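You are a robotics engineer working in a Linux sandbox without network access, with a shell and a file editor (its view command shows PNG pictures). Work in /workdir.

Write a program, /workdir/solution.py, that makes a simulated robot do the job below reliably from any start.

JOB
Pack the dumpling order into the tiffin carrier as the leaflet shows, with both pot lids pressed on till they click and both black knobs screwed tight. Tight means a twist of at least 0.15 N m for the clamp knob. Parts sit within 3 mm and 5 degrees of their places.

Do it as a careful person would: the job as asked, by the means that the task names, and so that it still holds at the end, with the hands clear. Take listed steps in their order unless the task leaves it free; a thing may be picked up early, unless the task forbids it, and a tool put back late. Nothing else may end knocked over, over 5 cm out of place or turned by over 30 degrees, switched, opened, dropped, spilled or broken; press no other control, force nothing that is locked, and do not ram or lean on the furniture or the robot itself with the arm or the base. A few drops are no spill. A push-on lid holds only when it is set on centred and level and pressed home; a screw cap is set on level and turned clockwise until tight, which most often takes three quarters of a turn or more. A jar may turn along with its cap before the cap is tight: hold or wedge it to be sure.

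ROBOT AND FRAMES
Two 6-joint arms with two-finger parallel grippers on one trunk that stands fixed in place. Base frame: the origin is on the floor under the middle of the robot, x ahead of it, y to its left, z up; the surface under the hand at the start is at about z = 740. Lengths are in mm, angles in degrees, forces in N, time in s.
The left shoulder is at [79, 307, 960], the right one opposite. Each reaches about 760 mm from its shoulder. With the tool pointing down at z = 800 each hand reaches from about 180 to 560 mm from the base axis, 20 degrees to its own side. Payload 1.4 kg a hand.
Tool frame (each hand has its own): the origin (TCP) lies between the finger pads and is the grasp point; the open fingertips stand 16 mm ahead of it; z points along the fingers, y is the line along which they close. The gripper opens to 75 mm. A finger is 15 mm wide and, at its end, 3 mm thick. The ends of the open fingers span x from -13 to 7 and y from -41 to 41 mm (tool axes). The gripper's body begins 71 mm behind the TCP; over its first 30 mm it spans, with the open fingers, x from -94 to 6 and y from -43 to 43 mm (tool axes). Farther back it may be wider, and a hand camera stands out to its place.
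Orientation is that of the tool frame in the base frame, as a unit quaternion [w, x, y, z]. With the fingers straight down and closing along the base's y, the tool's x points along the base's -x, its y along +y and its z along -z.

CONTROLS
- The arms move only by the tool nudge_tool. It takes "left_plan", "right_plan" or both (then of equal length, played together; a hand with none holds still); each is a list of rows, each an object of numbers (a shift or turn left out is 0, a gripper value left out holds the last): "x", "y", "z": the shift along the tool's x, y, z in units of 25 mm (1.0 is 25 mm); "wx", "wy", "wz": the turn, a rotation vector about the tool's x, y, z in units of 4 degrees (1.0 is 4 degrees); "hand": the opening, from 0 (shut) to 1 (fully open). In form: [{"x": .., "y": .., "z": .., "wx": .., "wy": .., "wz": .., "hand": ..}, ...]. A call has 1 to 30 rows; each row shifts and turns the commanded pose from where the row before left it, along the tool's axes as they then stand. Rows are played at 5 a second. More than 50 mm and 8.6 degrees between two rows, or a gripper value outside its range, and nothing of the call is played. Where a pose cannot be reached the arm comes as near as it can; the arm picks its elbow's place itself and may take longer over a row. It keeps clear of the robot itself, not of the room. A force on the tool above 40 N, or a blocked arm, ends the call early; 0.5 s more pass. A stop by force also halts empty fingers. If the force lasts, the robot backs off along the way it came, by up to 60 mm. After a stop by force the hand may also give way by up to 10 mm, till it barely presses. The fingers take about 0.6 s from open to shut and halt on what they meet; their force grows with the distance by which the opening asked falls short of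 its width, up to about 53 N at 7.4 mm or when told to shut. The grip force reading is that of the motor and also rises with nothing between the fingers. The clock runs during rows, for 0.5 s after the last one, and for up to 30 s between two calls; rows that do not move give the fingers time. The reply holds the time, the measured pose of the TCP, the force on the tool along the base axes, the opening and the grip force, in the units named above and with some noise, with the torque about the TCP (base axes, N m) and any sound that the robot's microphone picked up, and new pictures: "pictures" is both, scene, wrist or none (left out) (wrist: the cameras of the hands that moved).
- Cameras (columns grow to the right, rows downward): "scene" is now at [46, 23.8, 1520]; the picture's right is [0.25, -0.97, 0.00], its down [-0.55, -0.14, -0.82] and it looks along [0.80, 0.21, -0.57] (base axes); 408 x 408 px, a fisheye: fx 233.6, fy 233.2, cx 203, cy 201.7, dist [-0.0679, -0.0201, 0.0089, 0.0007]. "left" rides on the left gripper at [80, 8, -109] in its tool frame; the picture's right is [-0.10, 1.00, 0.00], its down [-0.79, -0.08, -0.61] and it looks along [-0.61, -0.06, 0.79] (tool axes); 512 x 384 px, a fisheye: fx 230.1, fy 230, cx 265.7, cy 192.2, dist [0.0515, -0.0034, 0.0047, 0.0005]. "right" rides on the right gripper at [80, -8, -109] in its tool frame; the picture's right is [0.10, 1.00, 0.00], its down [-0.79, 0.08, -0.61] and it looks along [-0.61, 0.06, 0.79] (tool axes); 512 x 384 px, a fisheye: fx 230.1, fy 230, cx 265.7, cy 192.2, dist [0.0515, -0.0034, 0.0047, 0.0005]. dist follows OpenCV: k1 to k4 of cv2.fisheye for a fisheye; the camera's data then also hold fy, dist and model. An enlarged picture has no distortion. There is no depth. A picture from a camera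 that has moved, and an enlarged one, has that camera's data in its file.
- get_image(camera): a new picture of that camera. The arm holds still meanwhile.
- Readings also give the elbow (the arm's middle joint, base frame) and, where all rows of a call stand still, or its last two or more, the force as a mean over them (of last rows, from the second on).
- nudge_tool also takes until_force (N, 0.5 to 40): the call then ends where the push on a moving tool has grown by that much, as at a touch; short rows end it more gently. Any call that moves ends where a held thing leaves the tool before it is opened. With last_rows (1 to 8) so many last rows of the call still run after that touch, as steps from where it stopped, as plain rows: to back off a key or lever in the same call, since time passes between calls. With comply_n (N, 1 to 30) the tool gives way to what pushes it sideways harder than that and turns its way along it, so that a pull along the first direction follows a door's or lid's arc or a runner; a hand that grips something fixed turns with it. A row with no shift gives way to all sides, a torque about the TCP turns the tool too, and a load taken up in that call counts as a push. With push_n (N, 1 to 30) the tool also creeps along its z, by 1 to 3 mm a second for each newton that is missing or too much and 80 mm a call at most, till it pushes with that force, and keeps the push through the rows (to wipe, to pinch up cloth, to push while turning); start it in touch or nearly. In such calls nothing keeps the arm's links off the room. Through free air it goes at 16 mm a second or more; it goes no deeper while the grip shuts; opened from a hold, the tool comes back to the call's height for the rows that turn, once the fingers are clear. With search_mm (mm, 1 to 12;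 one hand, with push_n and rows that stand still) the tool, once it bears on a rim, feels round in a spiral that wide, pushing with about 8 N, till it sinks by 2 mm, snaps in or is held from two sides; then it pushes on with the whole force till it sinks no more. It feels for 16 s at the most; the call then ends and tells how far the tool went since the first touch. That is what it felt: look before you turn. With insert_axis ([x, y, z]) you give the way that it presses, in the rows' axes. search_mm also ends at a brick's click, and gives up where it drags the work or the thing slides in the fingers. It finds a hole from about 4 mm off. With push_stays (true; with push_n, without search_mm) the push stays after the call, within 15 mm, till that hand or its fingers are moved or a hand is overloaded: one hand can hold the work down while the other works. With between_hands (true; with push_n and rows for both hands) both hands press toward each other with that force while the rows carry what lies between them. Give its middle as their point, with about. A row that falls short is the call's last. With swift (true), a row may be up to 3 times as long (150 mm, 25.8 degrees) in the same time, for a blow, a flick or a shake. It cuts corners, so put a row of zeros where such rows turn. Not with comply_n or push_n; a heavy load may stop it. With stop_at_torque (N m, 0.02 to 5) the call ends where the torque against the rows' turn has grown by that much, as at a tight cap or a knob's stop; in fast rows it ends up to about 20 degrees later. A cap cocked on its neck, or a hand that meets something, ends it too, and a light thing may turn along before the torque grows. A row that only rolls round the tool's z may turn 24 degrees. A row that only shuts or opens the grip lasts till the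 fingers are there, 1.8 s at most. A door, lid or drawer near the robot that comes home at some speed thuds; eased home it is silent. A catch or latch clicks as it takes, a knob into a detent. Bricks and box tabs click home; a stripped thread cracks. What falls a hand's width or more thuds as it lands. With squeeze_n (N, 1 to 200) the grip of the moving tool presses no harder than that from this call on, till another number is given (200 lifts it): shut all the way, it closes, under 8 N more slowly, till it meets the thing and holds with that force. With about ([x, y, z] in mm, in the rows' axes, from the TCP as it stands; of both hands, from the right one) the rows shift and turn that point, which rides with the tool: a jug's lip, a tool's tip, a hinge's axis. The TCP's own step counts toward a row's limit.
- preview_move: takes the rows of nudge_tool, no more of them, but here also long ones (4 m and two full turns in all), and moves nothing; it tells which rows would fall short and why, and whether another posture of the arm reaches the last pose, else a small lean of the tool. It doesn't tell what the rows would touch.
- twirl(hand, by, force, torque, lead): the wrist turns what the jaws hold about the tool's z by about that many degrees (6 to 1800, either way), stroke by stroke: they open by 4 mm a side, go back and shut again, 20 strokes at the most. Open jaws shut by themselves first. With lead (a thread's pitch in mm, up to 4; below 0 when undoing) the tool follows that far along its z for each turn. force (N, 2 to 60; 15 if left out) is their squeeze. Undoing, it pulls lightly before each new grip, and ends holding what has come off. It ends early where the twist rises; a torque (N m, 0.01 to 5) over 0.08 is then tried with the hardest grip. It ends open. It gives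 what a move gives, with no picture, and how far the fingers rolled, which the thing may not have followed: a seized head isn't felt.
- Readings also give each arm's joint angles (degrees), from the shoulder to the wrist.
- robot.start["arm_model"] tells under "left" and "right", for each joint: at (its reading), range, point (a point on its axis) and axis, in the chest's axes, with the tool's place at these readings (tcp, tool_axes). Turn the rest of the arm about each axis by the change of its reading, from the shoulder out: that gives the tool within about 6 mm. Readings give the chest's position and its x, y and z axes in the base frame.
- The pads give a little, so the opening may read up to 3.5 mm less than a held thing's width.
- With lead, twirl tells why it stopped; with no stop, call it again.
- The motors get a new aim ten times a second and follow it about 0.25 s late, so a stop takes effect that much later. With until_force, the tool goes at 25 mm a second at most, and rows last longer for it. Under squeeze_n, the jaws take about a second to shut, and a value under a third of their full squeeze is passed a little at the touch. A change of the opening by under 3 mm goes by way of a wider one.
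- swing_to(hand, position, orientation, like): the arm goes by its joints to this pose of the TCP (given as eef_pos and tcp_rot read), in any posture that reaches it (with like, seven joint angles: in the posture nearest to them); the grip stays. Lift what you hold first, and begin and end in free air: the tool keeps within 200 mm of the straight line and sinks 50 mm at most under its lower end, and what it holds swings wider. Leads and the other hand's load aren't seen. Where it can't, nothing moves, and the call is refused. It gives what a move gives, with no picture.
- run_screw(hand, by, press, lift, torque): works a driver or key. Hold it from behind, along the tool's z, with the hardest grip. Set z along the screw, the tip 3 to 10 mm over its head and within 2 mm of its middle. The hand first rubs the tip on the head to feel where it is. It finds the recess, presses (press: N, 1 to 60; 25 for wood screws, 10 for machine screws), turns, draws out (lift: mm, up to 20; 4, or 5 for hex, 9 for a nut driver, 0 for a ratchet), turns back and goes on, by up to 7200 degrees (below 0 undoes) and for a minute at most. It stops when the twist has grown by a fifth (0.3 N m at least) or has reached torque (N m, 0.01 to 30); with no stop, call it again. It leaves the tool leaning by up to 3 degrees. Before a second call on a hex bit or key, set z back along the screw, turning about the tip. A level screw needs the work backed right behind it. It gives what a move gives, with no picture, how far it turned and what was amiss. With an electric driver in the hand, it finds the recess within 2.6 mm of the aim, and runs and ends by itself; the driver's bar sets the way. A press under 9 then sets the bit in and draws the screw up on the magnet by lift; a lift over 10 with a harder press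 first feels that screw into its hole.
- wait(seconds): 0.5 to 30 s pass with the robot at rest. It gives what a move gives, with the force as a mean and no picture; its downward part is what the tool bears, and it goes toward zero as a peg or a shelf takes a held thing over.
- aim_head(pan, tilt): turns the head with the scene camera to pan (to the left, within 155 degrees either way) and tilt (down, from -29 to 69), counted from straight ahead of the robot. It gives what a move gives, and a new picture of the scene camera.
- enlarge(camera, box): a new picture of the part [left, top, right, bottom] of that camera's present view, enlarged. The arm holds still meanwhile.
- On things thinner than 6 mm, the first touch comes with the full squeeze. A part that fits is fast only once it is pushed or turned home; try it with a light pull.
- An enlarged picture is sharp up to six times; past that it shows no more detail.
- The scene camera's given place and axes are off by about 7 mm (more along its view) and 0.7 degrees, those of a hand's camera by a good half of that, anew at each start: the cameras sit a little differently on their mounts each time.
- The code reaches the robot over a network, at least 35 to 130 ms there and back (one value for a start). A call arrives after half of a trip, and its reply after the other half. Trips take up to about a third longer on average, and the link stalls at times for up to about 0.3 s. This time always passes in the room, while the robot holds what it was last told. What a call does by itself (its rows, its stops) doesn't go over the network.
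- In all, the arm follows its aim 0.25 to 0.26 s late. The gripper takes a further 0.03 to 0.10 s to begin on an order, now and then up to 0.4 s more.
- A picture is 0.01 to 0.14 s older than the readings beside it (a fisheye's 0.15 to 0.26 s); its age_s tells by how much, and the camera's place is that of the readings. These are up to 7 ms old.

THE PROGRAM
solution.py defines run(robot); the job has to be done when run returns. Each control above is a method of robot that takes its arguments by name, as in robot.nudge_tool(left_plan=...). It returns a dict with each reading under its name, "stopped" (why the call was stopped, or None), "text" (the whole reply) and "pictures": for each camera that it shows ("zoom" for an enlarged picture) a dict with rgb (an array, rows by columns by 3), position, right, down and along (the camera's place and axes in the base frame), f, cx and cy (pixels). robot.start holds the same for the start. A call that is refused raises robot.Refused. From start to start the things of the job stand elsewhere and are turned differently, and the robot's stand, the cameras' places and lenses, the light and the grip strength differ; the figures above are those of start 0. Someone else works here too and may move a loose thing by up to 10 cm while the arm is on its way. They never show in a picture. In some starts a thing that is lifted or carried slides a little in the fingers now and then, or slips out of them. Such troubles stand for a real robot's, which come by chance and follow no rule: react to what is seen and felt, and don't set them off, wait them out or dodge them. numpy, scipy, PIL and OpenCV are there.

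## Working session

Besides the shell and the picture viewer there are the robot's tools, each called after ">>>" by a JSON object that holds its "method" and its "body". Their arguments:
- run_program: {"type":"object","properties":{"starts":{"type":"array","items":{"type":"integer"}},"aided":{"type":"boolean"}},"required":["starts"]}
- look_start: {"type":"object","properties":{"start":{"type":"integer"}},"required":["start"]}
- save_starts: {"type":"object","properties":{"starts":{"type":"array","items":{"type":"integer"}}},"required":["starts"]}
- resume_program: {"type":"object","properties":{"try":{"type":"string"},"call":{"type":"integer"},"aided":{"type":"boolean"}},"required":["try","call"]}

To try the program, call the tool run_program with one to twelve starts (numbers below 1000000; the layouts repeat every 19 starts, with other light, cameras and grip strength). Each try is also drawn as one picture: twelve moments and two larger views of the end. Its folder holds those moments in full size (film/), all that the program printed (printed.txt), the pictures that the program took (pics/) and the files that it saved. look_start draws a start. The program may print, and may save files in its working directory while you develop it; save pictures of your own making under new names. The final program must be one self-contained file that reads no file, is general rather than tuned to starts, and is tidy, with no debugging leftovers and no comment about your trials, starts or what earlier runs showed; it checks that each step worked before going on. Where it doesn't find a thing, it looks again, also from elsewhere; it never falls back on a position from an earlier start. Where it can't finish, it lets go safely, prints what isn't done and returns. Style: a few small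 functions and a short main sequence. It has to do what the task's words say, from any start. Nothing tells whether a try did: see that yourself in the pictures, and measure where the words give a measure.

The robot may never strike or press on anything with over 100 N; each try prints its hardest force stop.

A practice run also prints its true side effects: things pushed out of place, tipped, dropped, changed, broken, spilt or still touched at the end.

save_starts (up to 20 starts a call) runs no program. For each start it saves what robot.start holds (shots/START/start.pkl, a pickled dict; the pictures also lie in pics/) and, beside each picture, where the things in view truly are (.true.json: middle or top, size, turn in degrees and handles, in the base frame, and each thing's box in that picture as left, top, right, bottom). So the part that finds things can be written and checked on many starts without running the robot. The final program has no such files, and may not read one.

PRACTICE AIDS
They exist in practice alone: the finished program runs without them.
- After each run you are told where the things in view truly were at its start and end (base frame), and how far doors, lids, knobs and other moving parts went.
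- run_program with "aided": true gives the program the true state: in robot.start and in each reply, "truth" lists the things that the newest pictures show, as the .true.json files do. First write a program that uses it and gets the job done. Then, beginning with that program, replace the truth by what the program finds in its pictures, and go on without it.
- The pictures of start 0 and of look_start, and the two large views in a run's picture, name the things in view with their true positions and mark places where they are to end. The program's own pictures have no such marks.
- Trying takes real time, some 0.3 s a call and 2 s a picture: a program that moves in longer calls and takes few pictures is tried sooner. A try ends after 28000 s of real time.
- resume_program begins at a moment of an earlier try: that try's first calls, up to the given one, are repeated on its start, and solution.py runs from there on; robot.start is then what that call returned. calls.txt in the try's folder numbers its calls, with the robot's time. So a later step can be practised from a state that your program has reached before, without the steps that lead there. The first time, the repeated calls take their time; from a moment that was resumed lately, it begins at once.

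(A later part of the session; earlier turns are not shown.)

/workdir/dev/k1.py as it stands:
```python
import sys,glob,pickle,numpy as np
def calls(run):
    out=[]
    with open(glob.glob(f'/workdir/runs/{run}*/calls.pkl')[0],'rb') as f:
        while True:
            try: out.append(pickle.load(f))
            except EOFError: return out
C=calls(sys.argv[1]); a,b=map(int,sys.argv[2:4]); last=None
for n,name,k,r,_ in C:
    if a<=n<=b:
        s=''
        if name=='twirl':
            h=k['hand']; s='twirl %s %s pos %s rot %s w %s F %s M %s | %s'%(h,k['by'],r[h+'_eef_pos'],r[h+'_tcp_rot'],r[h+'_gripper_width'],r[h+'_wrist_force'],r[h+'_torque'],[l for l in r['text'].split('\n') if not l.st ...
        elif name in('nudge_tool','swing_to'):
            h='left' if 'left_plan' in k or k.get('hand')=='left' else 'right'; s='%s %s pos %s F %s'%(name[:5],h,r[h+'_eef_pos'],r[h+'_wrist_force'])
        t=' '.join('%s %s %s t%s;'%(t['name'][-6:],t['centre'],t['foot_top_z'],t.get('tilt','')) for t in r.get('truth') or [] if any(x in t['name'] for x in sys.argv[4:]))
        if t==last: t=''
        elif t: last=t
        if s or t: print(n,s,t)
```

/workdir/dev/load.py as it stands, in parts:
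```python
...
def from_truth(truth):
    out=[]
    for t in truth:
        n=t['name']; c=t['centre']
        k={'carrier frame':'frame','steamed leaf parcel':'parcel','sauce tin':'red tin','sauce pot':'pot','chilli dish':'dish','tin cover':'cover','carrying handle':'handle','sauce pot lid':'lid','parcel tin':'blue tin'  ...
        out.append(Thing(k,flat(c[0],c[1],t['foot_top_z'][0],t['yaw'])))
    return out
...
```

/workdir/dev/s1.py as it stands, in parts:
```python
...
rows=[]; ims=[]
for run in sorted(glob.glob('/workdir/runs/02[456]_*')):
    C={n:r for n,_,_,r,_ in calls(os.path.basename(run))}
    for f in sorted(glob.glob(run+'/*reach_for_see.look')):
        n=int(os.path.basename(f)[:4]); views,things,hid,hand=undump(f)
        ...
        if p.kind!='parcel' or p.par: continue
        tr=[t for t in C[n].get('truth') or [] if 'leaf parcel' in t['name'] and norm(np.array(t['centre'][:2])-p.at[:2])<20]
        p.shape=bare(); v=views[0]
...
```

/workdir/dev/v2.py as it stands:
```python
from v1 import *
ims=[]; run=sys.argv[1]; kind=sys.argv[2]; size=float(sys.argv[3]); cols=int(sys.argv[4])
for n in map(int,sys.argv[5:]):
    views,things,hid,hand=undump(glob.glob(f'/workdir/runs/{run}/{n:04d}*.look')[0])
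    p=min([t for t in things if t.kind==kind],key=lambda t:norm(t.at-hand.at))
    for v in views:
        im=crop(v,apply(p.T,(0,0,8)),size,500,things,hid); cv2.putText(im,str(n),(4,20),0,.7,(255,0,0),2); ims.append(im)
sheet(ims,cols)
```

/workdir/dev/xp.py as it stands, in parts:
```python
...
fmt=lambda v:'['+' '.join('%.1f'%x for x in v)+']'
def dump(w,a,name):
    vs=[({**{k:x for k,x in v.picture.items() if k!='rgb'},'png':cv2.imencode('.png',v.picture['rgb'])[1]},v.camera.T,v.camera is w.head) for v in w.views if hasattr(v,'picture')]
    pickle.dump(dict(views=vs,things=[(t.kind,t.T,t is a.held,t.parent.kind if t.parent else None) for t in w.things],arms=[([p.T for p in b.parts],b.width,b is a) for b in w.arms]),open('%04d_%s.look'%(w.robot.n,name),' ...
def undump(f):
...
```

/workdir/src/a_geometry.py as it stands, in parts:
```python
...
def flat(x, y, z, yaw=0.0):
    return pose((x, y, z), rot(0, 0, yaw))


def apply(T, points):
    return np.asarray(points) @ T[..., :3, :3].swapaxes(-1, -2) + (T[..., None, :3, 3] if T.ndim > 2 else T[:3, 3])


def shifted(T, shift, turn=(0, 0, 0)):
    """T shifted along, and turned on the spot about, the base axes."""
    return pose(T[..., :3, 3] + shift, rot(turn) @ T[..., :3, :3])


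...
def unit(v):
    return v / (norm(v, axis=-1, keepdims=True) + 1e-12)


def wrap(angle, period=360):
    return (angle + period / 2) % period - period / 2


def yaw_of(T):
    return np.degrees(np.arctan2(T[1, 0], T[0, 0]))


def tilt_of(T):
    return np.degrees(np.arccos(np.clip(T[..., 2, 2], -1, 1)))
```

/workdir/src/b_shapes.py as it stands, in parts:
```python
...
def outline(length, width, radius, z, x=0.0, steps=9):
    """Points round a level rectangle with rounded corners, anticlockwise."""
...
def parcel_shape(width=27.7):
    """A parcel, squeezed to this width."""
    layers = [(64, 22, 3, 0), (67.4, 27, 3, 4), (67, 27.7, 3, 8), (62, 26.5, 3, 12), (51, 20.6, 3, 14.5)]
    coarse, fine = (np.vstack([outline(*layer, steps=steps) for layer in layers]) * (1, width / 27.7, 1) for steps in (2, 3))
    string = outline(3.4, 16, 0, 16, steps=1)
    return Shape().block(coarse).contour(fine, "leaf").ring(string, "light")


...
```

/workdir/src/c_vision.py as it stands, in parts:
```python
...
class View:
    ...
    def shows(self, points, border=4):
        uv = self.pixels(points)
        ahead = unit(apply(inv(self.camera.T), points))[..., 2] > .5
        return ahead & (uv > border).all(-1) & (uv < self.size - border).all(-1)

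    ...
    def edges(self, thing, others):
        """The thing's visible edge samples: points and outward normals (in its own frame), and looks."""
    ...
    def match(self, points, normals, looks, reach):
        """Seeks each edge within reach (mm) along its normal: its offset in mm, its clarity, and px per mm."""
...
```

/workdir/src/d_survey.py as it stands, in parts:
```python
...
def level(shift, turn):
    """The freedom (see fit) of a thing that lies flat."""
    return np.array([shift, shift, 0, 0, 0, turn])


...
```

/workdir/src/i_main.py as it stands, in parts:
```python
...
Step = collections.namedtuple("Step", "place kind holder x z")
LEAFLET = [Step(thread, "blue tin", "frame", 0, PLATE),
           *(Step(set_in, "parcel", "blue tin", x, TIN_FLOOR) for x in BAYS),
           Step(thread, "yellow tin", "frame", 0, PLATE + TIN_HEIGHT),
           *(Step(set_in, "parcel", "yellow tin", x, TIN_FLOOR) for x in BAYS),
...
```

View /workdir/pics/a.png

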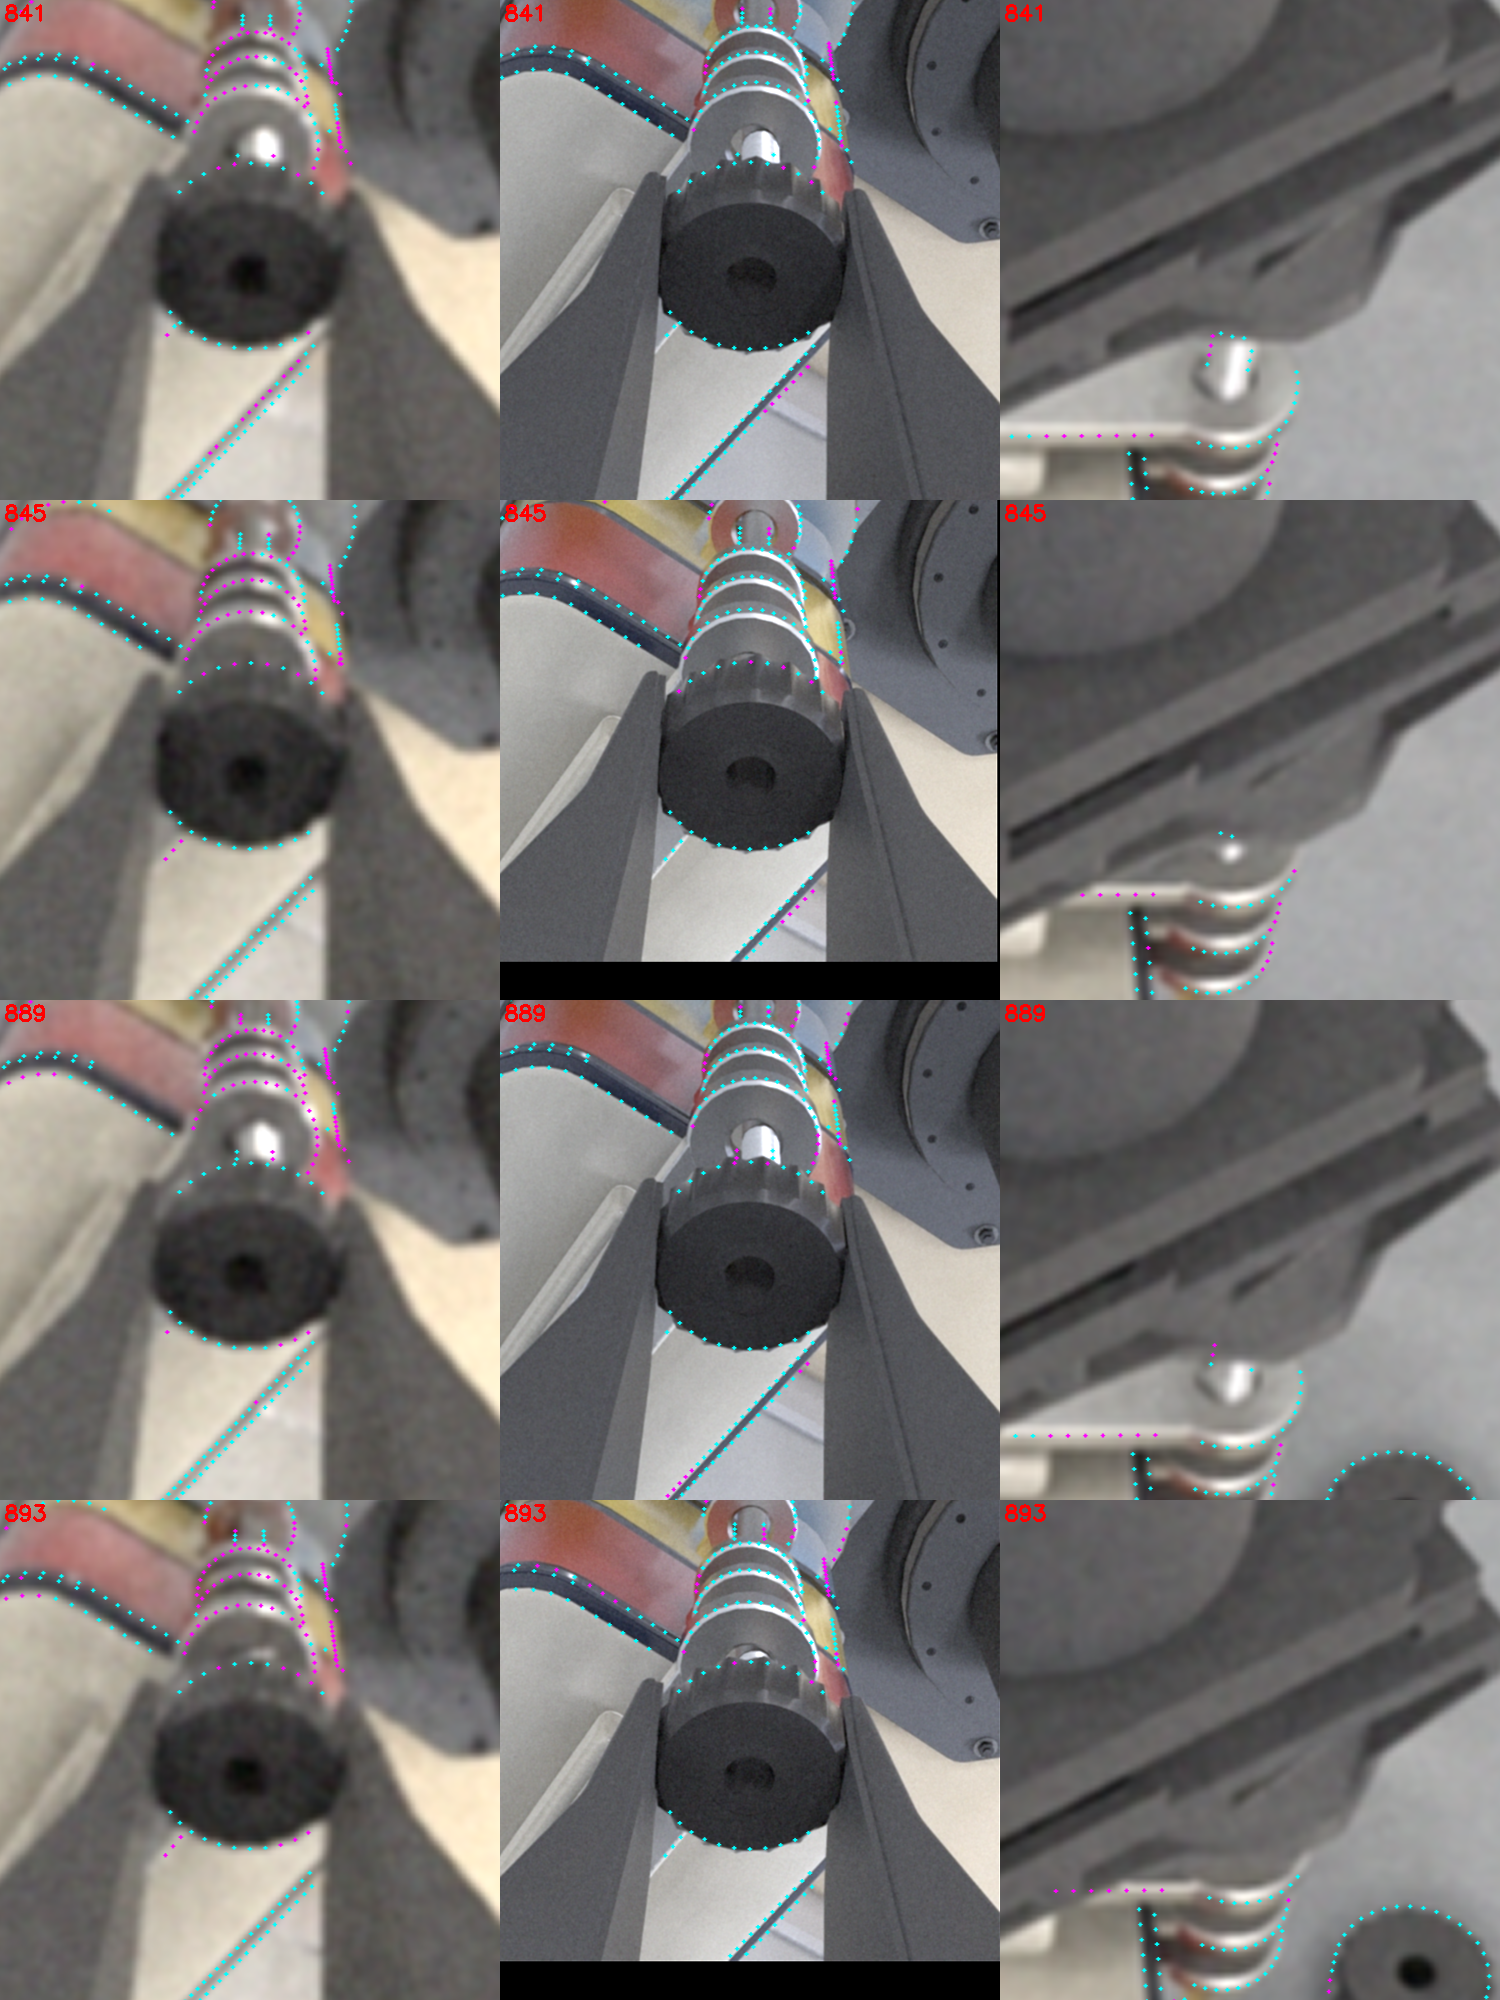

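```bash
cd /workdir/dev; export OMP_NUM_THREADS=1 OPENBLAS_NUM_THREADS=1; cat > s2.py <<'EOF'
from v1 import *
# looks with a parcel over or in a tin: put it at its true pose relative to the tin, and measure its ends
def bare(width=27.7):
    s=parcel_shape(width); s.edges=s.edges[s.edges[:,13]==0]; return s
data=[]
for run in sorted(glob.glob('/workdir/runs/02[1456]_*')):
    if not glob.glob(run+'/*.look'): continue
    C={n:r for n,_,_,r,_ in calls(os.path.basename(run))}
    for f in sorted(glob.glob(run+'/*align_check_held.look')+glob.glob(run+'/*set_in_see.look')):
        n=int(os.path.basename(f)[:4]); views,things,hid,hand=undump(f)
        p=min(things,key=lambda t:norm(t.at-hand.at)-100*t.held)
        if p.kind!='parcel': continue
        T=C[n].get('truth') or []
        tin=max([t for t in things if 'tin' in t.kind and t.par=='frame'],key=lambda t:t.at[2])
        tt=[t for t in T if 'parcel tin' in t['name'] and norm(t['centre']-tin.at-(0,0,18))<12]
        tp=[t for t in T if 'leaf parcel' in t['name'] and norm(t['centre']-p.at-(0,0,8.5))<15]
        if not tt or not tp: continue
        d=np.array(tp[0]['centre'])-tt[0]['centre']+tin.at+(0,0,18)
        e=d-apply(p.T,(0,0,8.5)); eye=apply(inv(p.T),views[0].camera.at); s=np.sign(eye[0])
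        el=(e@p.T[:3,:3])*(s,s,1)
        p.T=shifted(p.T,e); p.shape=bare(hid[-1].shape and 27.7 if not p.held else 24.5)
        P,N,L=views[0].edges(p,hid); out=[]
        if len(P):
            off,cl,sc=views[0].match(apply(p.T,P),N@p.T[:3,:3].T,L,3.)
            for m in (P[:,0]*s>20,P[:,0]*s<-20):
                m=m&(abs(N[:,1])<.3)&(cl>.5); out.append(np.median(off[m]) if m.sum()>2 else np.nan)
        else: out=[np.nan]*2
        ang=np.degrees(np.arctan2(abs(eye[0]),eye[2]-8))
        print(os.path.basename(run)[4:],n,'held' if p.held else 'lies','ang %.0f'%ang,'tilt',tp[0]['tilt'],'%.0f'%tilt_of(p.T),'true-est',fmt(el),'near,far outward',fmt(out))
EOF
timeout 550 python3 s2.py > s2.out; wc -l s2.out; cat s2.out | cut -c1-120 | awk 'NR%1==0' | head -130
```

```text
78 s2.out
start0 259 held ang 34 tilt 5 6 true-est [1.0 -0.3 3.6] near,far outward [1.0 -0.9]
start0 264 held ang 34 tilt 6 6 true-est [0.2 0.5 -0.6] near,far outward [nan -1.7]
start0 267 held ang 34 tilt 6 6 true-est [0.1 -0.2 -0.9] near,far outward [nan -1.5]
start0 271 lies ang 29 tilt 0 0 true-est [-0.3 -0.2 -0.5] near,far outward [nan -2.4]
start0 284 held ang 22 tilt 1 1 true-est [1.1 -0.6 2.0] near,far outward [0.4 -0.1]
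start0 289 held ang 22 tilt 0 1 true-est [1.7 -1.1 -0.2] near,far outward [-1.9 -1.6]
start0 291 held ang 23 tilt 1 0 true-est [1.1 -0.8 -0.7] near,far outward [nan -2.4]
start0 295 lies ang 15 tilt 0 0 true-est [1.5 -1.3 -0.5] near,far outward [nan -0.8]
start0 307 held ang 33 tilt 1 1 true-est [0.9 -0.8 3.6] near,far outward [0.9 -0.7]
start0 312 held ang 33 tilt 2 1 true-est [1.2 -0.4 0.7] near,far outward [nan -1.3]
start0 317 held ang 33 tilt 1 0 true-est [2.4 -0.7 1.7] near,far outward [nan -1.6]
start0 322 held ang 33 tilt 1 0 true-est [2.0 -0.6 2.1] near,far outward [nan -2.5]
start0 326 lies ang 27 tilt 0 0 true-est [0.0 -1.4 -0.5] near,far outward [nan nan]
start0 384 held ang 35 tilt 6 5 true-est [-0.3 -0.4 -0.9] near,far outward [1.3 0.4]
start0 389 held ang 35 tilt 7 6 true-est [-0.1 -0.2 -1.0] near,far outward [-0.5 0.9]
start0 393 held ang 35 tilt 6 6 true-est [-0.5 0.2 -1.8] near,far outward [nan -1.0]
start0 397 lies ang 30 tilt 0 0 true-est [-0.0 -0.1 -0.5] near,far outward [nan 0.2]
start0 411 held ang 66 tilt 10 5 true-est [-0.4 -0.4 2.5] near,far outward [2.1 -2.6]
start0 416 held ang 67 tilt 11 4 true-est [0.1 0.6 2.0] near,far outward [nan -2.1]
start0 420 held ang 67 tilt 12 5 true-est [-0.7 0.2 1.3] near,far outward [nan -1.6]
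start0 424 lies ang 64 tilt 0 0 true-est [1.5 2.1 -0.5] near,far outward [nan -2.9]
start0 456 held ang 32 tilt 1 1 true-est [0.8 0.2 2.2] near,far outward [0.7 -0.8]
start0 461 held ang 33 tilt 1 0 true-est [0.0 -0.5 1.8] near,far outward [-0.3 0.5]
start0 464 held ang 33 tilt 1 0 true-est [-0.3 -0.2 1.4] near,far outward [nan -0.6]
start0 468 lies ang 28 tilt 0 0 true-est [-0.9 -0.6 -0.5] near,far outward [nan 0.3]
start13 222 held ang 44 tilt 6 5 true-est [-0.5 -0.4 0.7] near,far outward [1.3 -0.3]
start13 225 held ang 45 tilt 6 6 true-est [0.7 -1.2 1.1] near,far outward [nan -0.8]
start13 227 held ang 46 tilt 6 6 true-est [-0.0 -1.5 1.5] near,far outward [nan -1.5]
start13 231 lies ang 41 tilt 0 0 true-est [-0.5 -2.7 -0.5] near,far outward [nan -2.0]
start13 243 held ang 44 tilt 6 6 true-est [2.0 -0.6 2.6] near,far outward [-0.1 -0.7]
start13 246 held ang 45 tilt 6 6 true-est [2.3 0.6 1.8] near,far outward [nan -0.3]
start13 251 held ang 46 tilt 6 6 true-est [2.3 0.6 0.6] near,far outward [nan 0.6]
start13 255 lies ang 38 tilt 0 0 true-est [1.6 0.3 -0.5] near,far outward [nan -1.1]
start13 267 held ang 43 tilt 1 0 true-est [3.2 -0.8 3.9] near,far outward [-0.3 -0.8]
start13 272 held ang 44 tilt 1 0 true-est [3.2 -0.6 1.6] near,far outward [nan -2.0]
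start13 274 held ang 44 tilt 1 0 true-est [4.0 -0.4 1.6] near,far outward [nan -1.5]
start13 281 lies ang 37 tilt 0 0 true-est [1.7 -0.5 -0.5] near,far outward [nan -1.0]
start13 333 held ang 43 tilt 5 6 true-est [0.4 -0.7 2.9] near,far outward [1.6 -1.6]
start13 338 held ang 43 tilt 5 6 true-est [1.8 -0.2 2.9] near,far outward [nan -1.1]
start13 340 held ang 43 tilt 5 6 true-est [0.9 -0.7 3.2] near,far outward [nan -0.1]
start13 344 lies ang 38 tilt 0 0 true-est [0.7 -0.2 -0.5] near,far outward [nan 0.9]
start13 355 held ang 52 tilt 7 6 true-est [2.6 -0.9 2.6] near,far outward [-0.2 -0.3]
start13 358 held ang 53 tilt 7 6 true-est [3.5 0.1 1.4] near,far outward [nan 0.1]
start13 362 lies ang 47 tilt 0 0 true-est [1.6 -1.2 -0.5] near,far outward [nan -0.7]
start13 375 held ang 78 tilt 1 0 true-est [1.1 -1.8 -0.3] near,far outward [-0.6 nan]
start16 246 held ang 34 tilt 6 6 true-est [0.9 0.1 1.2] near,far outward [1.1 -0.0]
start16 249 held ang 34 tilt 5 6 true-est [1.2 0.1 0.6] near,far outward [nan -2.2]
start16 253 lies ang 26 tilt 0 0 true-est [-0.7 1.8 -0.5] near,far outward [nan -0.5]
start16 263 held ang 33 tilt 5 6 true-est [1.1 0.2 2.9] near,far outward [0.5 -0.7]
start16 268 held ang 34 tilt 5 6 true-est [1.4 0.4 3.0] near,far outward [nan -1.2]
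start16 273 held ang 34 tilt 6 6 true-est [0.9 0.6 2.5] near,far outward [nan -0.2]
start16 277 held ang 35 tilt 5 6 true-est [0.5 0.9 1.2] near,far outward [nan -0.4]
start16 282 held ang 35 tilt 6 6 true-est [0.5 -0.1 1.7] near,far outward [nan -0.7]
start16 286 lies ang 26 tilt 0 0 true-est [-0.5 -1.0 -0.5] near,far outward [nan -0.2]
start16 299 held ang 33 tilt 1 0 true-est [1.1 -0.2 2.1] near,far outward [0.4 -0.2]
start16 302 held ang 34 tilt 1 1 true-est [-0.0 -0.4 2.1] near,far outward [nan -1.5]
start16 306 lies ang 28 tilt 0 0 true-est [-1.1 -0.4 -0.5] near,far outward [nan -0.5]
start16 393 held ang 43 tilt 7 6 true-est [1.3 0.5 1.0] near,far outward [-0.6 0.0]
start16 397 held ang 44 tilt 6 6 true-est [0.7 0.6 0.9] near,far outward [nan -0.2]
start16 399 held ang 45 tilt 7 6 true-est [0.2 1.6 -0.1] near,far outward [nan 0.1]
start16 401 held ang 46 tilt 7 6 true-est [0.5 1.0 -0.1] near,far outward [nan 0.3]
start16 403 held ang 47 tilt 7 6 true-est [0.3 1.2 -1.1] near,far outward [nan 1.0]
start16 407 lies ang 41 tilt 0 0 true-est [2.0 -0.2 -0.5] near,far outward [nan -0.7]
start16 418 held ang 51 tilt 7 6 true-est [4.5 0.9 2.3] near,far outward [-0.2 nan]
start16 423 held ang 51 tilt 7 6 true-est [4.7 0.1 2.7] near,far outward [nan -1.5]
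start16 426 held ang 53 tilt 6 6 true-est [3.5 -0.4 2.1] near,far outward [nan -0.5]
start16 431 held ang 53 tilt 7 6 true-est [3.9 -1.2 1.8] near,far outward [nan -0.6]
start16 435 held ang 54 tilt 7 6 true-est [2.9 -1.4 1.7] near,far outward [nan -0.2]
start16 439 lies ang 49 tilt 0 0 true-est [1.1 -0.4 -0.5] near,far outward [nan 0.8]
start16 465 held ang 73 tilt 5 0 true-est [-4.7 -0.3 3.0] near,far outward [2.8 -1.0]
start16 470 held ang 72 tilt 7 1 true-est [-3.6 -0.5 0.1] near,far outward [nan -0.9]
start16 472 held ang 72 tilt 6 0 true-est [-3.8 0.0 0.6] near,far outward [nan -1.3]
start16 476 lies ang 64 tilt 0 0 true-est [-0.4 -1.5 -0.5] near,far outward [nan 0.5]
start16 522 held ang 71 tilt 2 1 true-est [-8.0 -0.5 -0.3] near,far outward [1.3 -2.0]
start16 525 held ang 71 tilt 29 1 true-est [-7.8 -0.2 4.8] near,far outward [nan nan]
start16 527 held ang 72 tilt 29 1 true-est [-7.3 -0.7 5.4] near,far outward [nan nan]
start16 532 held ang 72 tilt 30 0 true-est [-7.9 -0.5 5.2] near,far outward [nan nan]
start16 536 lies ang 65 tilt 0 0 true-est [-9.1 -0.8 -0.5] near,far outward [nan -2.8]
```

```bash
cd /workdir/dev; export OMP_NUM_THREADS=1 OPENBLAS_NUM_THREADS=1; cat > s3.py <<'EOF'
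from v1 import *
# table looks: camera from the true poses of things other than parcels; collects the parcels' measured outline points as rays in their own frames
def bare(width=27.7):
    s=parcel_shape(width); s.edges=s.edges[s.edges[:,13]==0]; return s
NAMES={'frame':'carrier frame','parcel':'leaf parcel','red tin':'sauce tin','blue tin':'parcel tin','yellow tin':'parcel tin','pot':'sauce pot','dish':'chilli dish','cover':'tin cover','handle':'carrying handle','lid':'pot lid','knob':'clamp knob'}
B=bare(); data=[]; dz=[]
for run in sorted(glob.glob('/workdir/runs/02[456]_*')):
    C={n:r for n,_,_,r,_ in calls(os.path.basename(run))}
    for f in sorted(glob.glob(run+'/*reach_for_see.look')):
        n=int(os.path.basename(f)[:4]); views,things,hid,hand=undump(f); v=views[0]
        T=C[n].get('truth') or []; known=[]; parcels=[]
        for t in things:
            m=[x for x in T if NAMES[t.kind] in x['name'] and norm(np.array(x['centre'][:2])-t.at[:2])<12 and abs(x['foot_top_z'][0]-t.at[2])<3]
            if m and v.shows(t.at):
                t.T=flat(*m[0]['centre'][:2],t.at[2],yaw_of(t.T)+wrap(m[0]['yaw']-yaw_of(t.T),180)*bool(t.shape.period)); (parcels if t.kind=='parcel' else known).append(t)
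        near=[t for t in known if norm(t.at-hand.at)<200]
        if len(near)<3 or not any(t.shape.big for t in near): continue
        h0=hand.T
        for reach in (6,2): sh=fit([v],known,hid,{hand:np.array([4,4,4,1,1,1.]),**{t:level(.3,.3) for t in known}},reach)
        p0=min(things,key=lambda t:norm(t.at[:2]-hand.at[:2])); dz.append((p0.kind,gap(h0,hand.T)[2]))
        for p in parcels:
            if p.par or norm(p.at-v.camera.at)>230: continue
            p.shape=B; P,N,L=v.edges(p,hid)
            if len(P)<20: continue
            off,cl,sc=v.match(apply(p.T,P),N@p.T[:3,:3].T,L,2.5); m=cl>.7
            data.append((os.path.basename(run),n,apply(inv(p.T),v.camera.at),(P+off[:,None]*N)[m],N[m]))
pickle.dump(data,open('s3.pkl','wb')); print(len(data))
for k in set(k for k,_ in dz): z=[d for kk,d in dz if kk==k]; print(k,len(z),'true-est hand z %.2f sd %.2f'%(np.mean(z),np.std(z)))
EOF
timeout 570 python3 s3.py
```

```text
18
red tin 2 true-est hand z -0.57 sd 0.16
lid 2 true-est hand z -0.72 sd 0.24
yellow tin 4 true-est hand z -0.07 sd 0.09
knob 16 true-est hand z 0.33 sd 0.80
parcel 24 true-est hand z -0.05 sd 0.36
pot 11 true-est hand z -0.21 sd 0.34
```

```bash
cd /workdir/dev; export OMP_NUM_THREADS=1 OPENBLAS_NUM_THREADS=1; python3 lg.py 026_start0 244 326 | cut -c1-130; python3 k1.py 026_start0 248 268 'leaf' | cut -c1-330; python3 v2.py 026_start0 parcel 150 3 256 259 264 304 307 317
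```

```text
[244] ih2_is_home 0.70 l [1.0 0.5 -1.7 -0.1 -0.1 -0.3] | blue tin 0.70 [-0.6 0.1 0.6 0.5 -0.1 -0.4] 
-- home blue tin True 
-- lies blue tin [0 0 7.0 0.0] world [415.5 -0.5 747.0 90.6] 
== step 1 parcel -49.5 [244] t=427 
-- pick parcel [466.3 328.2 740 19.9] left cost 0 tilt 0 [0 0 23.5] 
[247] reach 0.69 l [-0.2 -0.7 0.7 -0.1 -0.1 -0.4] | parcel 0.79 [-0.5 -1.3 0 0 0 -0.2] 
    arrive 3 miss 1.1 
[251] reach 0.66 l [-0.1 -0.3 0 0 0 0.1] | parcel 0.74 [-0.1 0.2 0 0 0 -0.3] 
    arrive 2 miss 0.3 
[257] pick_up 0.70 l [0 1.2 -0.8 0 0 0.1] | pads 0.73 [-1.9 -0.5 -0.5 0.1 0.4 -0.3] 
   width 23.4 
[259] align 0.68 l [0.3 2.0 -0.4 0.1 -0.1 0] | pads 0.63 [-1.7 -0.8 0 0.1 1.0 -0.3] 
    arrive 4 miss 2.2 [0.3 -1.4 2.5 -0.2 -0.2 -0.1] 
[264] align 0.68 l [0.2 0 0.6 0.1 -0.1 0.1] | pads 0.63 [-1.7 -0.4 -1.0 0 0.9 0.0] 
    arrive 2 miss 0.4 
[267] align 0.67 l [-0.3 -0.8 -0.1 0 -0.1 0] | pads 0.57 [-1.7 -0.3 -1.0 0 0.9 0.0] 
    let go [268] hand [411.8 -47.3 773.9] w 23.4 [-49.5 1.8 4.5] tilt 5.9 
[271] set_in_see 0.69 l [-1.4 -0.7 0 0 0.2 -0.3] | parcel 0.68 [0.3 1.4 0 0 0 -1.1] 
-- lies parcel [-49.2 1.4 4.0 -91.1] world [414.0 -49.8 751.0 -0.9] 
== step 2 parcel 49.5 [271] t=479 
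-- pick parcel [423.0 193.7 740 -179.9] left cost 0.2 tilt 10 [-1.9 0 24.5] 
[273] reach 0.67 l [0.4 -1.1 0 -0.1 -0.4 0.0] | parcel 0.87 [0.6 -1.1 0 0 0 -0.2] 
    arrive 2 miss 1.2 
[276] reach 0.69 l [0 -0.6 0.5 0 -0.1 -0.1] | parcel 0.83 [-0.1 0.1 0 0 0 0.1] 
    arrive 2 miss 0.9 
[282] pick_up 0.67 l [0.5 1.4 -0.7 -0.1 0 0.1] | pads 0.76 [-0.6 -0.4 0.1 0.1 -11.3 -0.3] 
   width 24.1 
[284] align 0.65 l [0.2 1.1 -0.3 0 -0.2 0.1] | pads 0.56 [-0.4 -0.4 -0.5 0.1 -10.4 -0.3] 
    arrive 4 miss 1.3 [-0.6 0.9 -0.8 0.2 0.1 -0.1] 
[289] align 0.63 l [0.5 -0.4 -0.2 0 -0.1 0.1] | pads 0.57 [-0.1 -0.4 -3.2 0.1 -10.8 -0.4] 
    arrive 1 miss 0.9 
[291] align 0.63 l [0.2 -0.2 0.1 0 0.2 -0.1] | pads 0.51 [0 -0.4 -3.5 0.2 -10.6 -0.4] 
    let go [292] hand [416.1 49.9 772.3] w 24.1 [48.9 -0.1 4.3] tilt 0.2 
[295] set_in_see 0.64 l [-1.5 -1.6 0 0 0 -0.2] | parcel 0.54 [-0.8 0.2 0 0 0 -0.3] 
-- lies parcel [48.7 0.2 4.0 89.7] world [414.8 49.0 751.0 -179.9] 
== step 3 parcel 0 [295] t=524 
-- pick parcel [472.9 258.6 740 163.0] left cost 0 tilt 0 [0 0 23.5] 
[297] reach 0.55 l [-1.1 -0.6 1.0 0 0.3 -0.1] | parcel 0.75 [-0.1 0.1 0 0 0 -0.2] 
    arrive 1 miss 1.0 
[299] reach 0.54 l [0 -0.2 0.5 0 -0.1 -0.1] | parcel 0.75 [0 0.1 0 0 0 0.0] 
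    arrive 2 miss 1.1 
[305] pick_up 0.55 l [-0.1 0.7 -0.9 0 0 0.1] | pads 0.75 [-0.5 -0.5 -0.6 0.1 1.0 -0.4] 
   width 24.8 
[307] align 0.63 l [0 1.6 -0.5 0 0.4 0] | pads 0.69 [-0.3 -0.7 3.0 0.1 1.7 -0.5] 
    arrive 4 miss 0.9 
[312] align 0.63 l [1.6 0.7 -0.3 -0.2 -0.1 0.1] | pads 0.62 [-0.5 -0.5 -0.6 0.1 0.9 -0.3] 
    arrive 4 miss 1.5 [1.3 0.4 -0.4 -0.1 -0.1 -0.3] 
[317] align 0.61 l [0.2 -0.6 -1.1 -0.1 -0.1 -0.2] | pads 0.71 [-0.6 -0.4 -0.9 0.1 0.7 -0.2] 
    arrive 4 miss 1.3 [-0.5 0.5 -1.7 0.1 0.2 -0.2] 
[322] align 0.63 l [0.5 0.1 0 -0.1 0 0] | pads 0.71 [-0.6 -0.5 -0.9 0.1 0.5 -0.3] 
    let go [323] hand [415.9 1.4 773.2] w 23.8 [-0.2 -0.8 3.6] tilt 0.0 
[326] set_in_see 0.63 l [-0.5 0.7 -0.7 -0.1 0 0] | parcel 0.65 [-0.4 1.0 0 0 0 -0.7] 
-- lies parcel [-0.4 1.0 4.0 89.3] world [414.7 0.9 751.0 179.5] 
== step 4 yellow tin 0 [326] t=579 
-- pick yellow tin [575.1 -269.2 740 90.8] right cost 0.4 tilt 10 [1.6 41.0 27.1] 
248 nudge left pos [466.4, 328.5, 790.6] F [-0.3, -0.3, 0.1] parcel [465.0, 326.0, 748.0] [740.0, 757.0] t0; parcel [472.0, 259.0, 748.0] [740.0, 757.0] t0; parcel [510.0, 145.0, 748.0] [740.0, 757.0] t0; parcel [446.0, 405.0, 748.0] [740.0, 757.0] t0; parcel [726.0, 143.0, 748.0] [740.0, 757.0] t0; parcel [424.0, 192.0, 748.0] 
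249 nudge left pos [468.1, 326.1, 788.3] F [0.3, -0.2, 0.5] 
250 nudge left pos [466.0, 326.9, 786.9] F [-0.5, -1.8, 0.3] 
252 nudge left pos [464.0, 328.7, 760.0] F [0.2, -1.1, 0.0] 
253 nudge left pos [469.5, 330.8, 763.6] F [0.7, 0.4, 0.2] 
254 nudge left pos [467.2, 327.7, 762.1] F [0.0, 0.3, -0.1] 
255 nudge left pos [465.5, 328.5, 759.7] F [1.6, -0.1, -0.3] parcel [464.0, 327.0, 749.0] [740.0, 757.0] t1; parcel [472.0, 259.0, 748.0] [740.0, 757.0] t0; parcel [510.0, 145.0, 748.0] [740.0, 757.0] t0; parcel [446.0, 405.0, 748.0] [740.0, 757.0] t0; parcel [726.0, 143.0, 748.0] [740.0, 757.0] t0; parcel [424.0, 192.0, 748.0] 
256 nudge left pos [465.6, 328.2, 793.4] F [0.5, -0.4, -0.5] parcel [465.0, 327.0, 782.0] [773.0, 791.0] t1; parcel [472.0, 259.0, 748.0] [740.0, 757.0] t0; parcel [510.0, 145.0, 748.0] [740.0, 757.0] t0; parcel [446.0, 405.0, 748.0] [740.0, 757.0] t0; parcel [726.0, 143.0, 748.0] [740.0, 757.0] t0; parcel [424.0, 192.0, 748.0] 
258 nudge left pos [408.5, -59.9, 832.5] F [0.5, -0.1, -0.8] parcel [412.0, -49.0, 817.0] [807.0, 827.0] t5; parcel [472.0, 259.0, 748.0] [740.0, 757.0] t0; parcel [510.0, 145.0, 748.0] [740.0, 757.0] t0; parcel [446.0, 405.0, 748.0] [740.0, 757.0] t0; parcel [726.0, 143.0, 748.0] [740.0, 757.0] t0; parcel [424.0, 192.0, 748.0] 
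260 nudge left pos [410.0, -61.8, 786.7] F [-0.7, -0.9, -0.3] parcel [414.0, -50.0, 771.0] [761.0, 782.0] t5; parcel [472.0, 259.0, 748.0] [740.0, 757.0] t0; parcel [510.0, 145.0, 748.0] [740.0, 757.0] t0; parcel [446.0, 405.0, 748.0] [740.0, 757.0] t0; parcel [726.0, 143.0, 748.0] [740.0, 757.0] t0; parcel [424.0, 192.0, 748.0]
261 nudge left pos [411.7, -58.9, 788.3] F [0.5, -0.6, -0.5] parcel [416.0, -47.0, 773.0] [762.0, 783.0] t5; parcel [472.0, 259.0, 748.0] [740.0, 757.0] t0; parcel [510.0, 145.0, 748.0] [740.0, 757.0] t0; parcel [446.0, 405.0, 748.0] [740.0, 757.0] t0; parcel [726.0, 143.0, 748.0] [740.0, 757.0] t0; parcel [424.0, 192.0, 748.0] 
262 nudge left pos [411.2, -58.8, 789.4] F [1.1, 0.3, -0.5] parcel [416.0, -48.0, 774.0] [764.0, 785.0] t5; parcel [472.0, 259.0, 748.0] [740.0, 757.0] t0; parcel [510.0, 145.0, 748.0] [740.0, 757.0] t0; parcel [446.0, 405.0, 748.0] [740.0, 757.0] t0; parcel [726.0, 143.0, 748.0] [740.0, 757.0] t0; parcel [424.0, 192.0, 748.0] [
263 nudge left pos [413.5, -60.7, 791.3] F [0.8, 0.1, -0.3] parcel [418.0, -50.0, 773.0] [762.0, 784.0] t6; parcel [472.0, 259.0, 748.0] [740.0, 757.0] t0; parcel [510.0, 145.0, 748.0] [740.0, 757.0] t0; parcel [446.0, 405.0, 748.0] [740.0, 757.0] t0; parcel [726.0, 143.0, 748.0] [740.0, 757.0] t0; parcel [424.0, 192.0, 748.0] [
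265 nudge left pos [413.8, -61.2, 788.9] F [-0.6, -0.8, 0.3] parcel [418.0, -50.0, 771.0] [760.0, 781.0] t6; parcel [472.0, 259.0, 748.0] [740.0, 757.0] t0; parcel [510.0, 145.0, 748.0] [740.0, 757.0] t0; parcel [446.0, 405.0, 748.0] [740.0, 757.0] t0; parcel [726.0, 143.0, 748.0] [740.0, 757.0] t0; parcel [424.0, 192.0, 748.0] 
266 nudge left pos [412.8, -60.0, 786.7] F [0.6, -0.1, 0.0] parcel [417.0, -49.0, 768.0] [758.0, 779.0] t6; parcel [472.0, 259.0, 748.0] [740.0, 757.0] t0; parcel [510.0, 145.0, 748.0] [740.0, 757.0] t0; parcel [446.0, 405.0, 748.0] [740.0, 757.0] t0; parcel [726.0, 143.0, 748.0] [740.0, 757.0] t0; parcel [424.0, 192.0, 748.0] [
268 nudge left pos [411.2, -59.7, 777.7] F [-0.7, -1.1, 2.0] parcel [416.0, -49.0, 760.0] [750.0, 770.0] t5; parcel [472.0, 259.0, 748.0] [740.0, 757.0] t0; parcel [510.0, 145.0, 748.0] [740.0, 757.0] t0; parcel [446.0, 405.0, 748.0] [740.0, 757.0] t0; parcel [726.0, 143.0, 748.0] [740.0, 757.0] t0; parcel [424.0, 192.0, 748.0] Traceback (most recent call last):
  File "/workdir/dev/v2.py", line 4, in <module>
    views,things,hid,hand=undump(glob.glob(f'/workdir/runs/{run}/{n:04d}*.look')[0])
                                 ~~~~~~~~~~~~~~~~~~~~~~~~~~~~~~~~~~~~~~~~~~~~~~~^^^
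IndexError: list index out of range
```

```bash
cd /workdir/dev; export OMP_NUM_THREADS=1 OPENBLAS_NUM_THREADS=1; python3 - <<'EOF'
from load import *
data=pickle.load(open('s3.pkl','rb'))
def model(layers): return np.vstack([outline(*l,steps=5) for l in layers])
def resid(pts,eye,P):
    z=unit(-eye+(0,0,8)); x=unit(np.cross(z,(.01,.02,1))); y=np.cross(z,x); d=norm(eye-(0,0,8))
    pr=lambda Q:np.c_[(Q-eye)@x,(Q-eye)@y]/((Q-eye)@z)[:,None]*d
    E=ConvexHull(pr(pts)).equations; return (pr(P)@E[:,:2].T+E[:,2]).max(1)
L=[(64, 22, 3, 0), (67.4, 27, 3, 4), (67, 27.7, 3, 8), (62, 26.5, 3, 12), (51, 20.6, 3, 14.5)]
for run,n,eye,P,N in sorted(data,key=lambda d:abs(d[2][0])/d[2][2]):
    r=resid(model(L),eye,P); s=np.sign(eye[:2]); f=lambda m:np.median(r[m]) if m.sum()>2 else np.nan
    e=abs(N[:,1])<.3; sd=abs(N[:,0])<.3
    print(run,n,fmt(np.degrees(np.arctan2(abs(eye[:2]),eye[2]))),'ends near,far',fmt([f(e&(P[:,0]*s[0]>20)),f(e&(P[:,0]*s[0]<-20))]),'sides near,far',fmt([f(sd&(P[:,1]*s[1]>5)&(abs(P[:,0])<25)),f(sd&(P[:,1]*s[1]<-5)&(abs(P[:,0])<25))]))
EOF
python3 v2.py 026_start0 parcel 150 3 257 259 264 305 307 317
```

```text
026_start16 33 [3.0 27.0] ends near,far [-0.6 0.0] sides near,far [-0.7 0.6]
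025_start16 33 [3.0 26.8] ends near,far [-0.5 0.0] sides near,far [-0.7 0.8]
026_start16 35 [4.2 27.7] ends near,far [-0.7 0.2] sides near,far [-0.9 1.1]
025_start16 36 [4.8 27.8] ends near,far [-0.8 0.0] sides near,far [-0.8 1.1]
025_start16 36 [20.6 6.7] ends near,far [0.0 -0.2] sides near,far [-1.1 0.6]
026_start16 35 [21.2 7.0] ends near,far [0.2 -0.4] sides near,far [-1.0 0.6]
026_start16 33 [21.4 7.5] ends near,far [-0.0 -0.4] sides near,far [-1.0 0.4]
025_start16 33 [21.5 7.3] ends near,far [-0.0 -0.4] sides near,far [-1.0 0.5]
026_start0 377 [26.1 1.5] ends near,far [0.3 0.5] sides near,far [-0.1 -0.5]
026_start0 374 [26.5 2.0] ends near,far [0.6 0.4] sides near,far [-0.3 -0.1]
025_start16 33 [35.2 4.9] ends near,far [-0.3 0.0] sides near,far [-0.2 -0.7]
026_start16 33 [35.4 4.8] ends near,far [-0.3 -0.0] sides near,far [0.1 -0.6]
025_start16 36 [35.4 3.5] ends near,far [-0.5 -0.1] sides near,far [-0.0 -0.8]
026_start16 35 [35.7 4.0] ends near,far [-0.5 0.2] sides near,far [0.1 -0.8]
026_start0 37 [44.3 2.3] ends near,far [-0.7 -0.7] sides near,far [-0.1 -1.3]
025_start0 38 [44.4 2.5] ends near,far [-0.9 -0.5] sides near,far [-0.2 -1.3]
026_start0 33 [45.2 5.2] ends near,far [-0.4 nan] sides near,far [-0.3 -1.0]
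025_start0 33 [45.3 4.7] ends near,far [-0.5 -0.9] sides near,far [-0.4 -1.5]
```

View /workdir/pics/a.png

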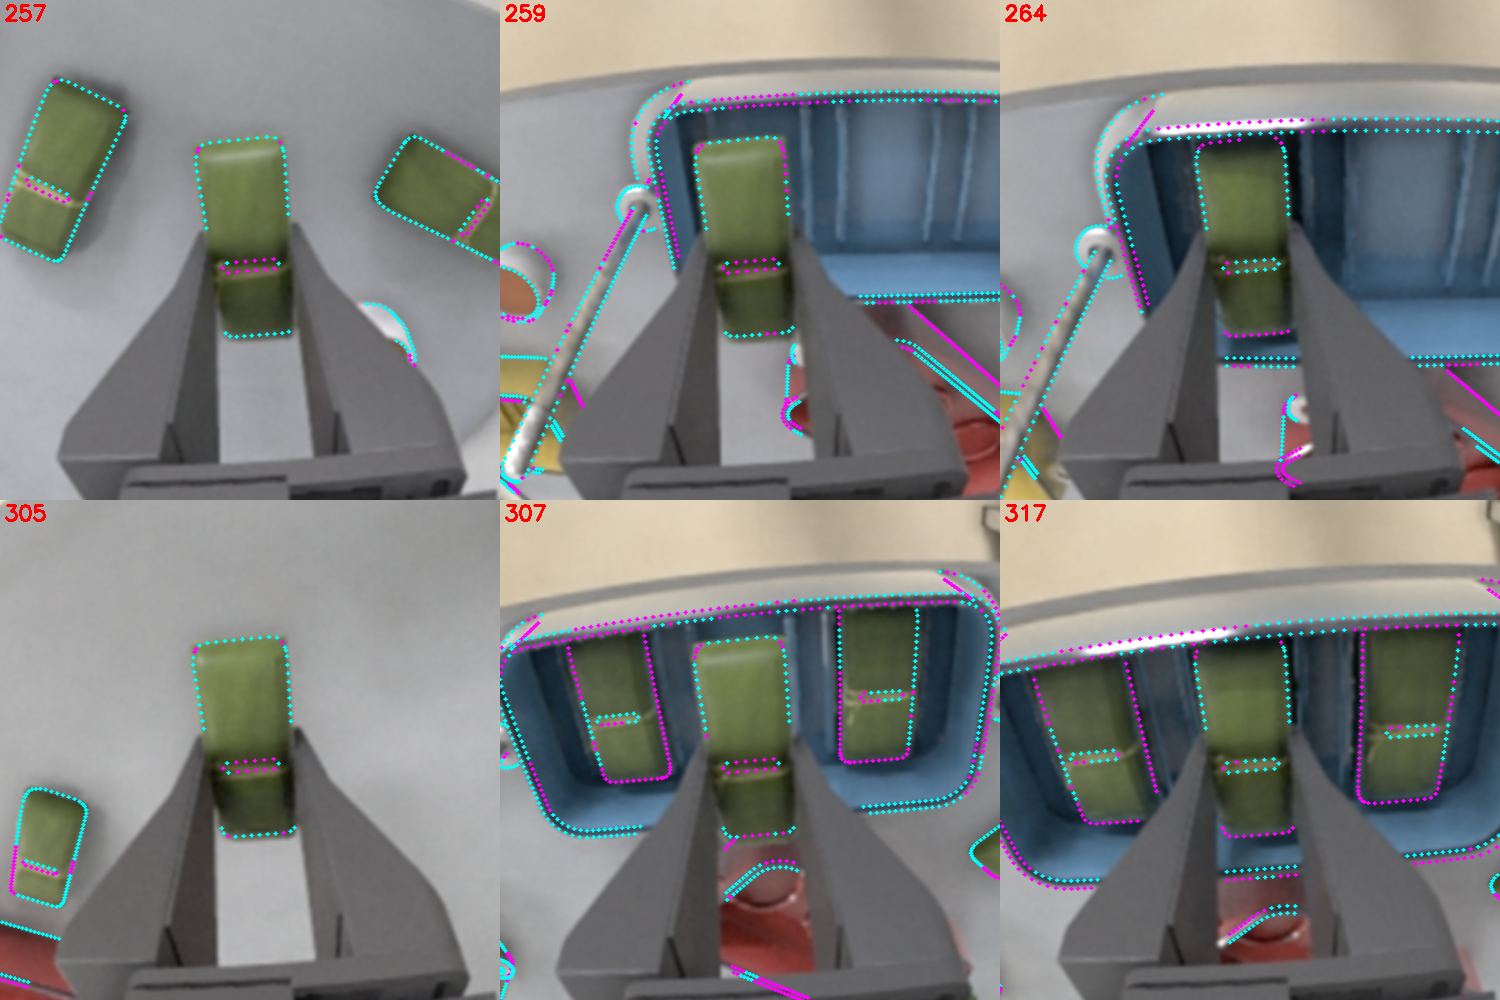

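```bash
cd /workdir/dev; export OMP_NUM_THREADS=1 OPENBLAS_NUM_THREADS=1; cat > s4.py <<'EOF'
from v1 import *
NAMES={'frame':'carrier frame','parcel':'leaf parcel','red tin':'sauce tin','blue tin':'parcel tin','yellow tin':'parcel tin','pot':'sauce pot','dish':'chilli dish','cover':'tin cover','handle':'carrying handle','lid':'pot lid','knob':'clamp knob'}
run=sys.argv[1]; C={n:r for n,_,_,r,_ in calls(run)}
for n in map(int,sys.argv[2:]):
    views,things,hid,hand=undump(glob.glob(f'/workdir/runs/{run}/{n:04d}*.look')[0]); v=views[0]; T=C[n]['truth']; known=[]
    for t in things:
        m=[x for x in T if NAMES[t.kind] in x['name'] and norm(np.array(x['centre'][:2])-t.at[:2])<12 and abs(x['foot_top_z'][0]-t.at[2])<3]
        if m and not t.held:
            if 'tin' in t.kind or t.kind=='frame': print('   ',t.kind,fmt(t.at),m[0]['centre'],m[0]['foot_top_z'],m[0]['tilt'])
            t.T=flat(*m[0]['centre'][:2],t.at[2],yaw_of(t.T)+wrap(m[0]['yaw']-yaw_of(t.T),180)*bool(t.shape.period)); known.append(t)
    h0=hand.T; held=[t for t in things if t.held]
    for reach in (6,2): sh=fit([v],known,hid,{hand:np.array([4,4,4,1,1,1.]),**{t:level(.3,.3) for t in known}},reach)
    tp=[x['centre'] for x in T if held and NAMES[held[0].kind] in x['name'] and norm(x['centre']-hand.at)<40]
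    print(n,'est',fmt(h0[:3,3]),'refit',fmt(gap(h0,hand.T)),'read',C[n]['left_eef_pos'],'refit-read',fmt(hand.at-C[n]['left_eef_pos']),'held in tool',[fmt(apply(inv(hand.T),p)) for p in tp])
EOF
python3 s4.py 026_start0 251 257 259 264 267 276 282 284 289 291 299 305 307 312 317 322 | grep -v '^    '
```

```text
Traceback (most recent call last):
  File "/workdir/dev/s4.py", line 14, in <module>
    print(n,'est',fmt(h0[:3,3]),'refit',fmt(gap(h0,hand.T)),'read',C[n]['left_eef_pos'],'refit-read',fmt(hand.at-C[n]['left_eef_pos']),'held in tool',[fmt(apply(inv(hand.T),p)) for p in tp])
                                                                   ~~~~^^^^^^^^^^^^^^^^
KeyError: 'left_eef_pos'
```

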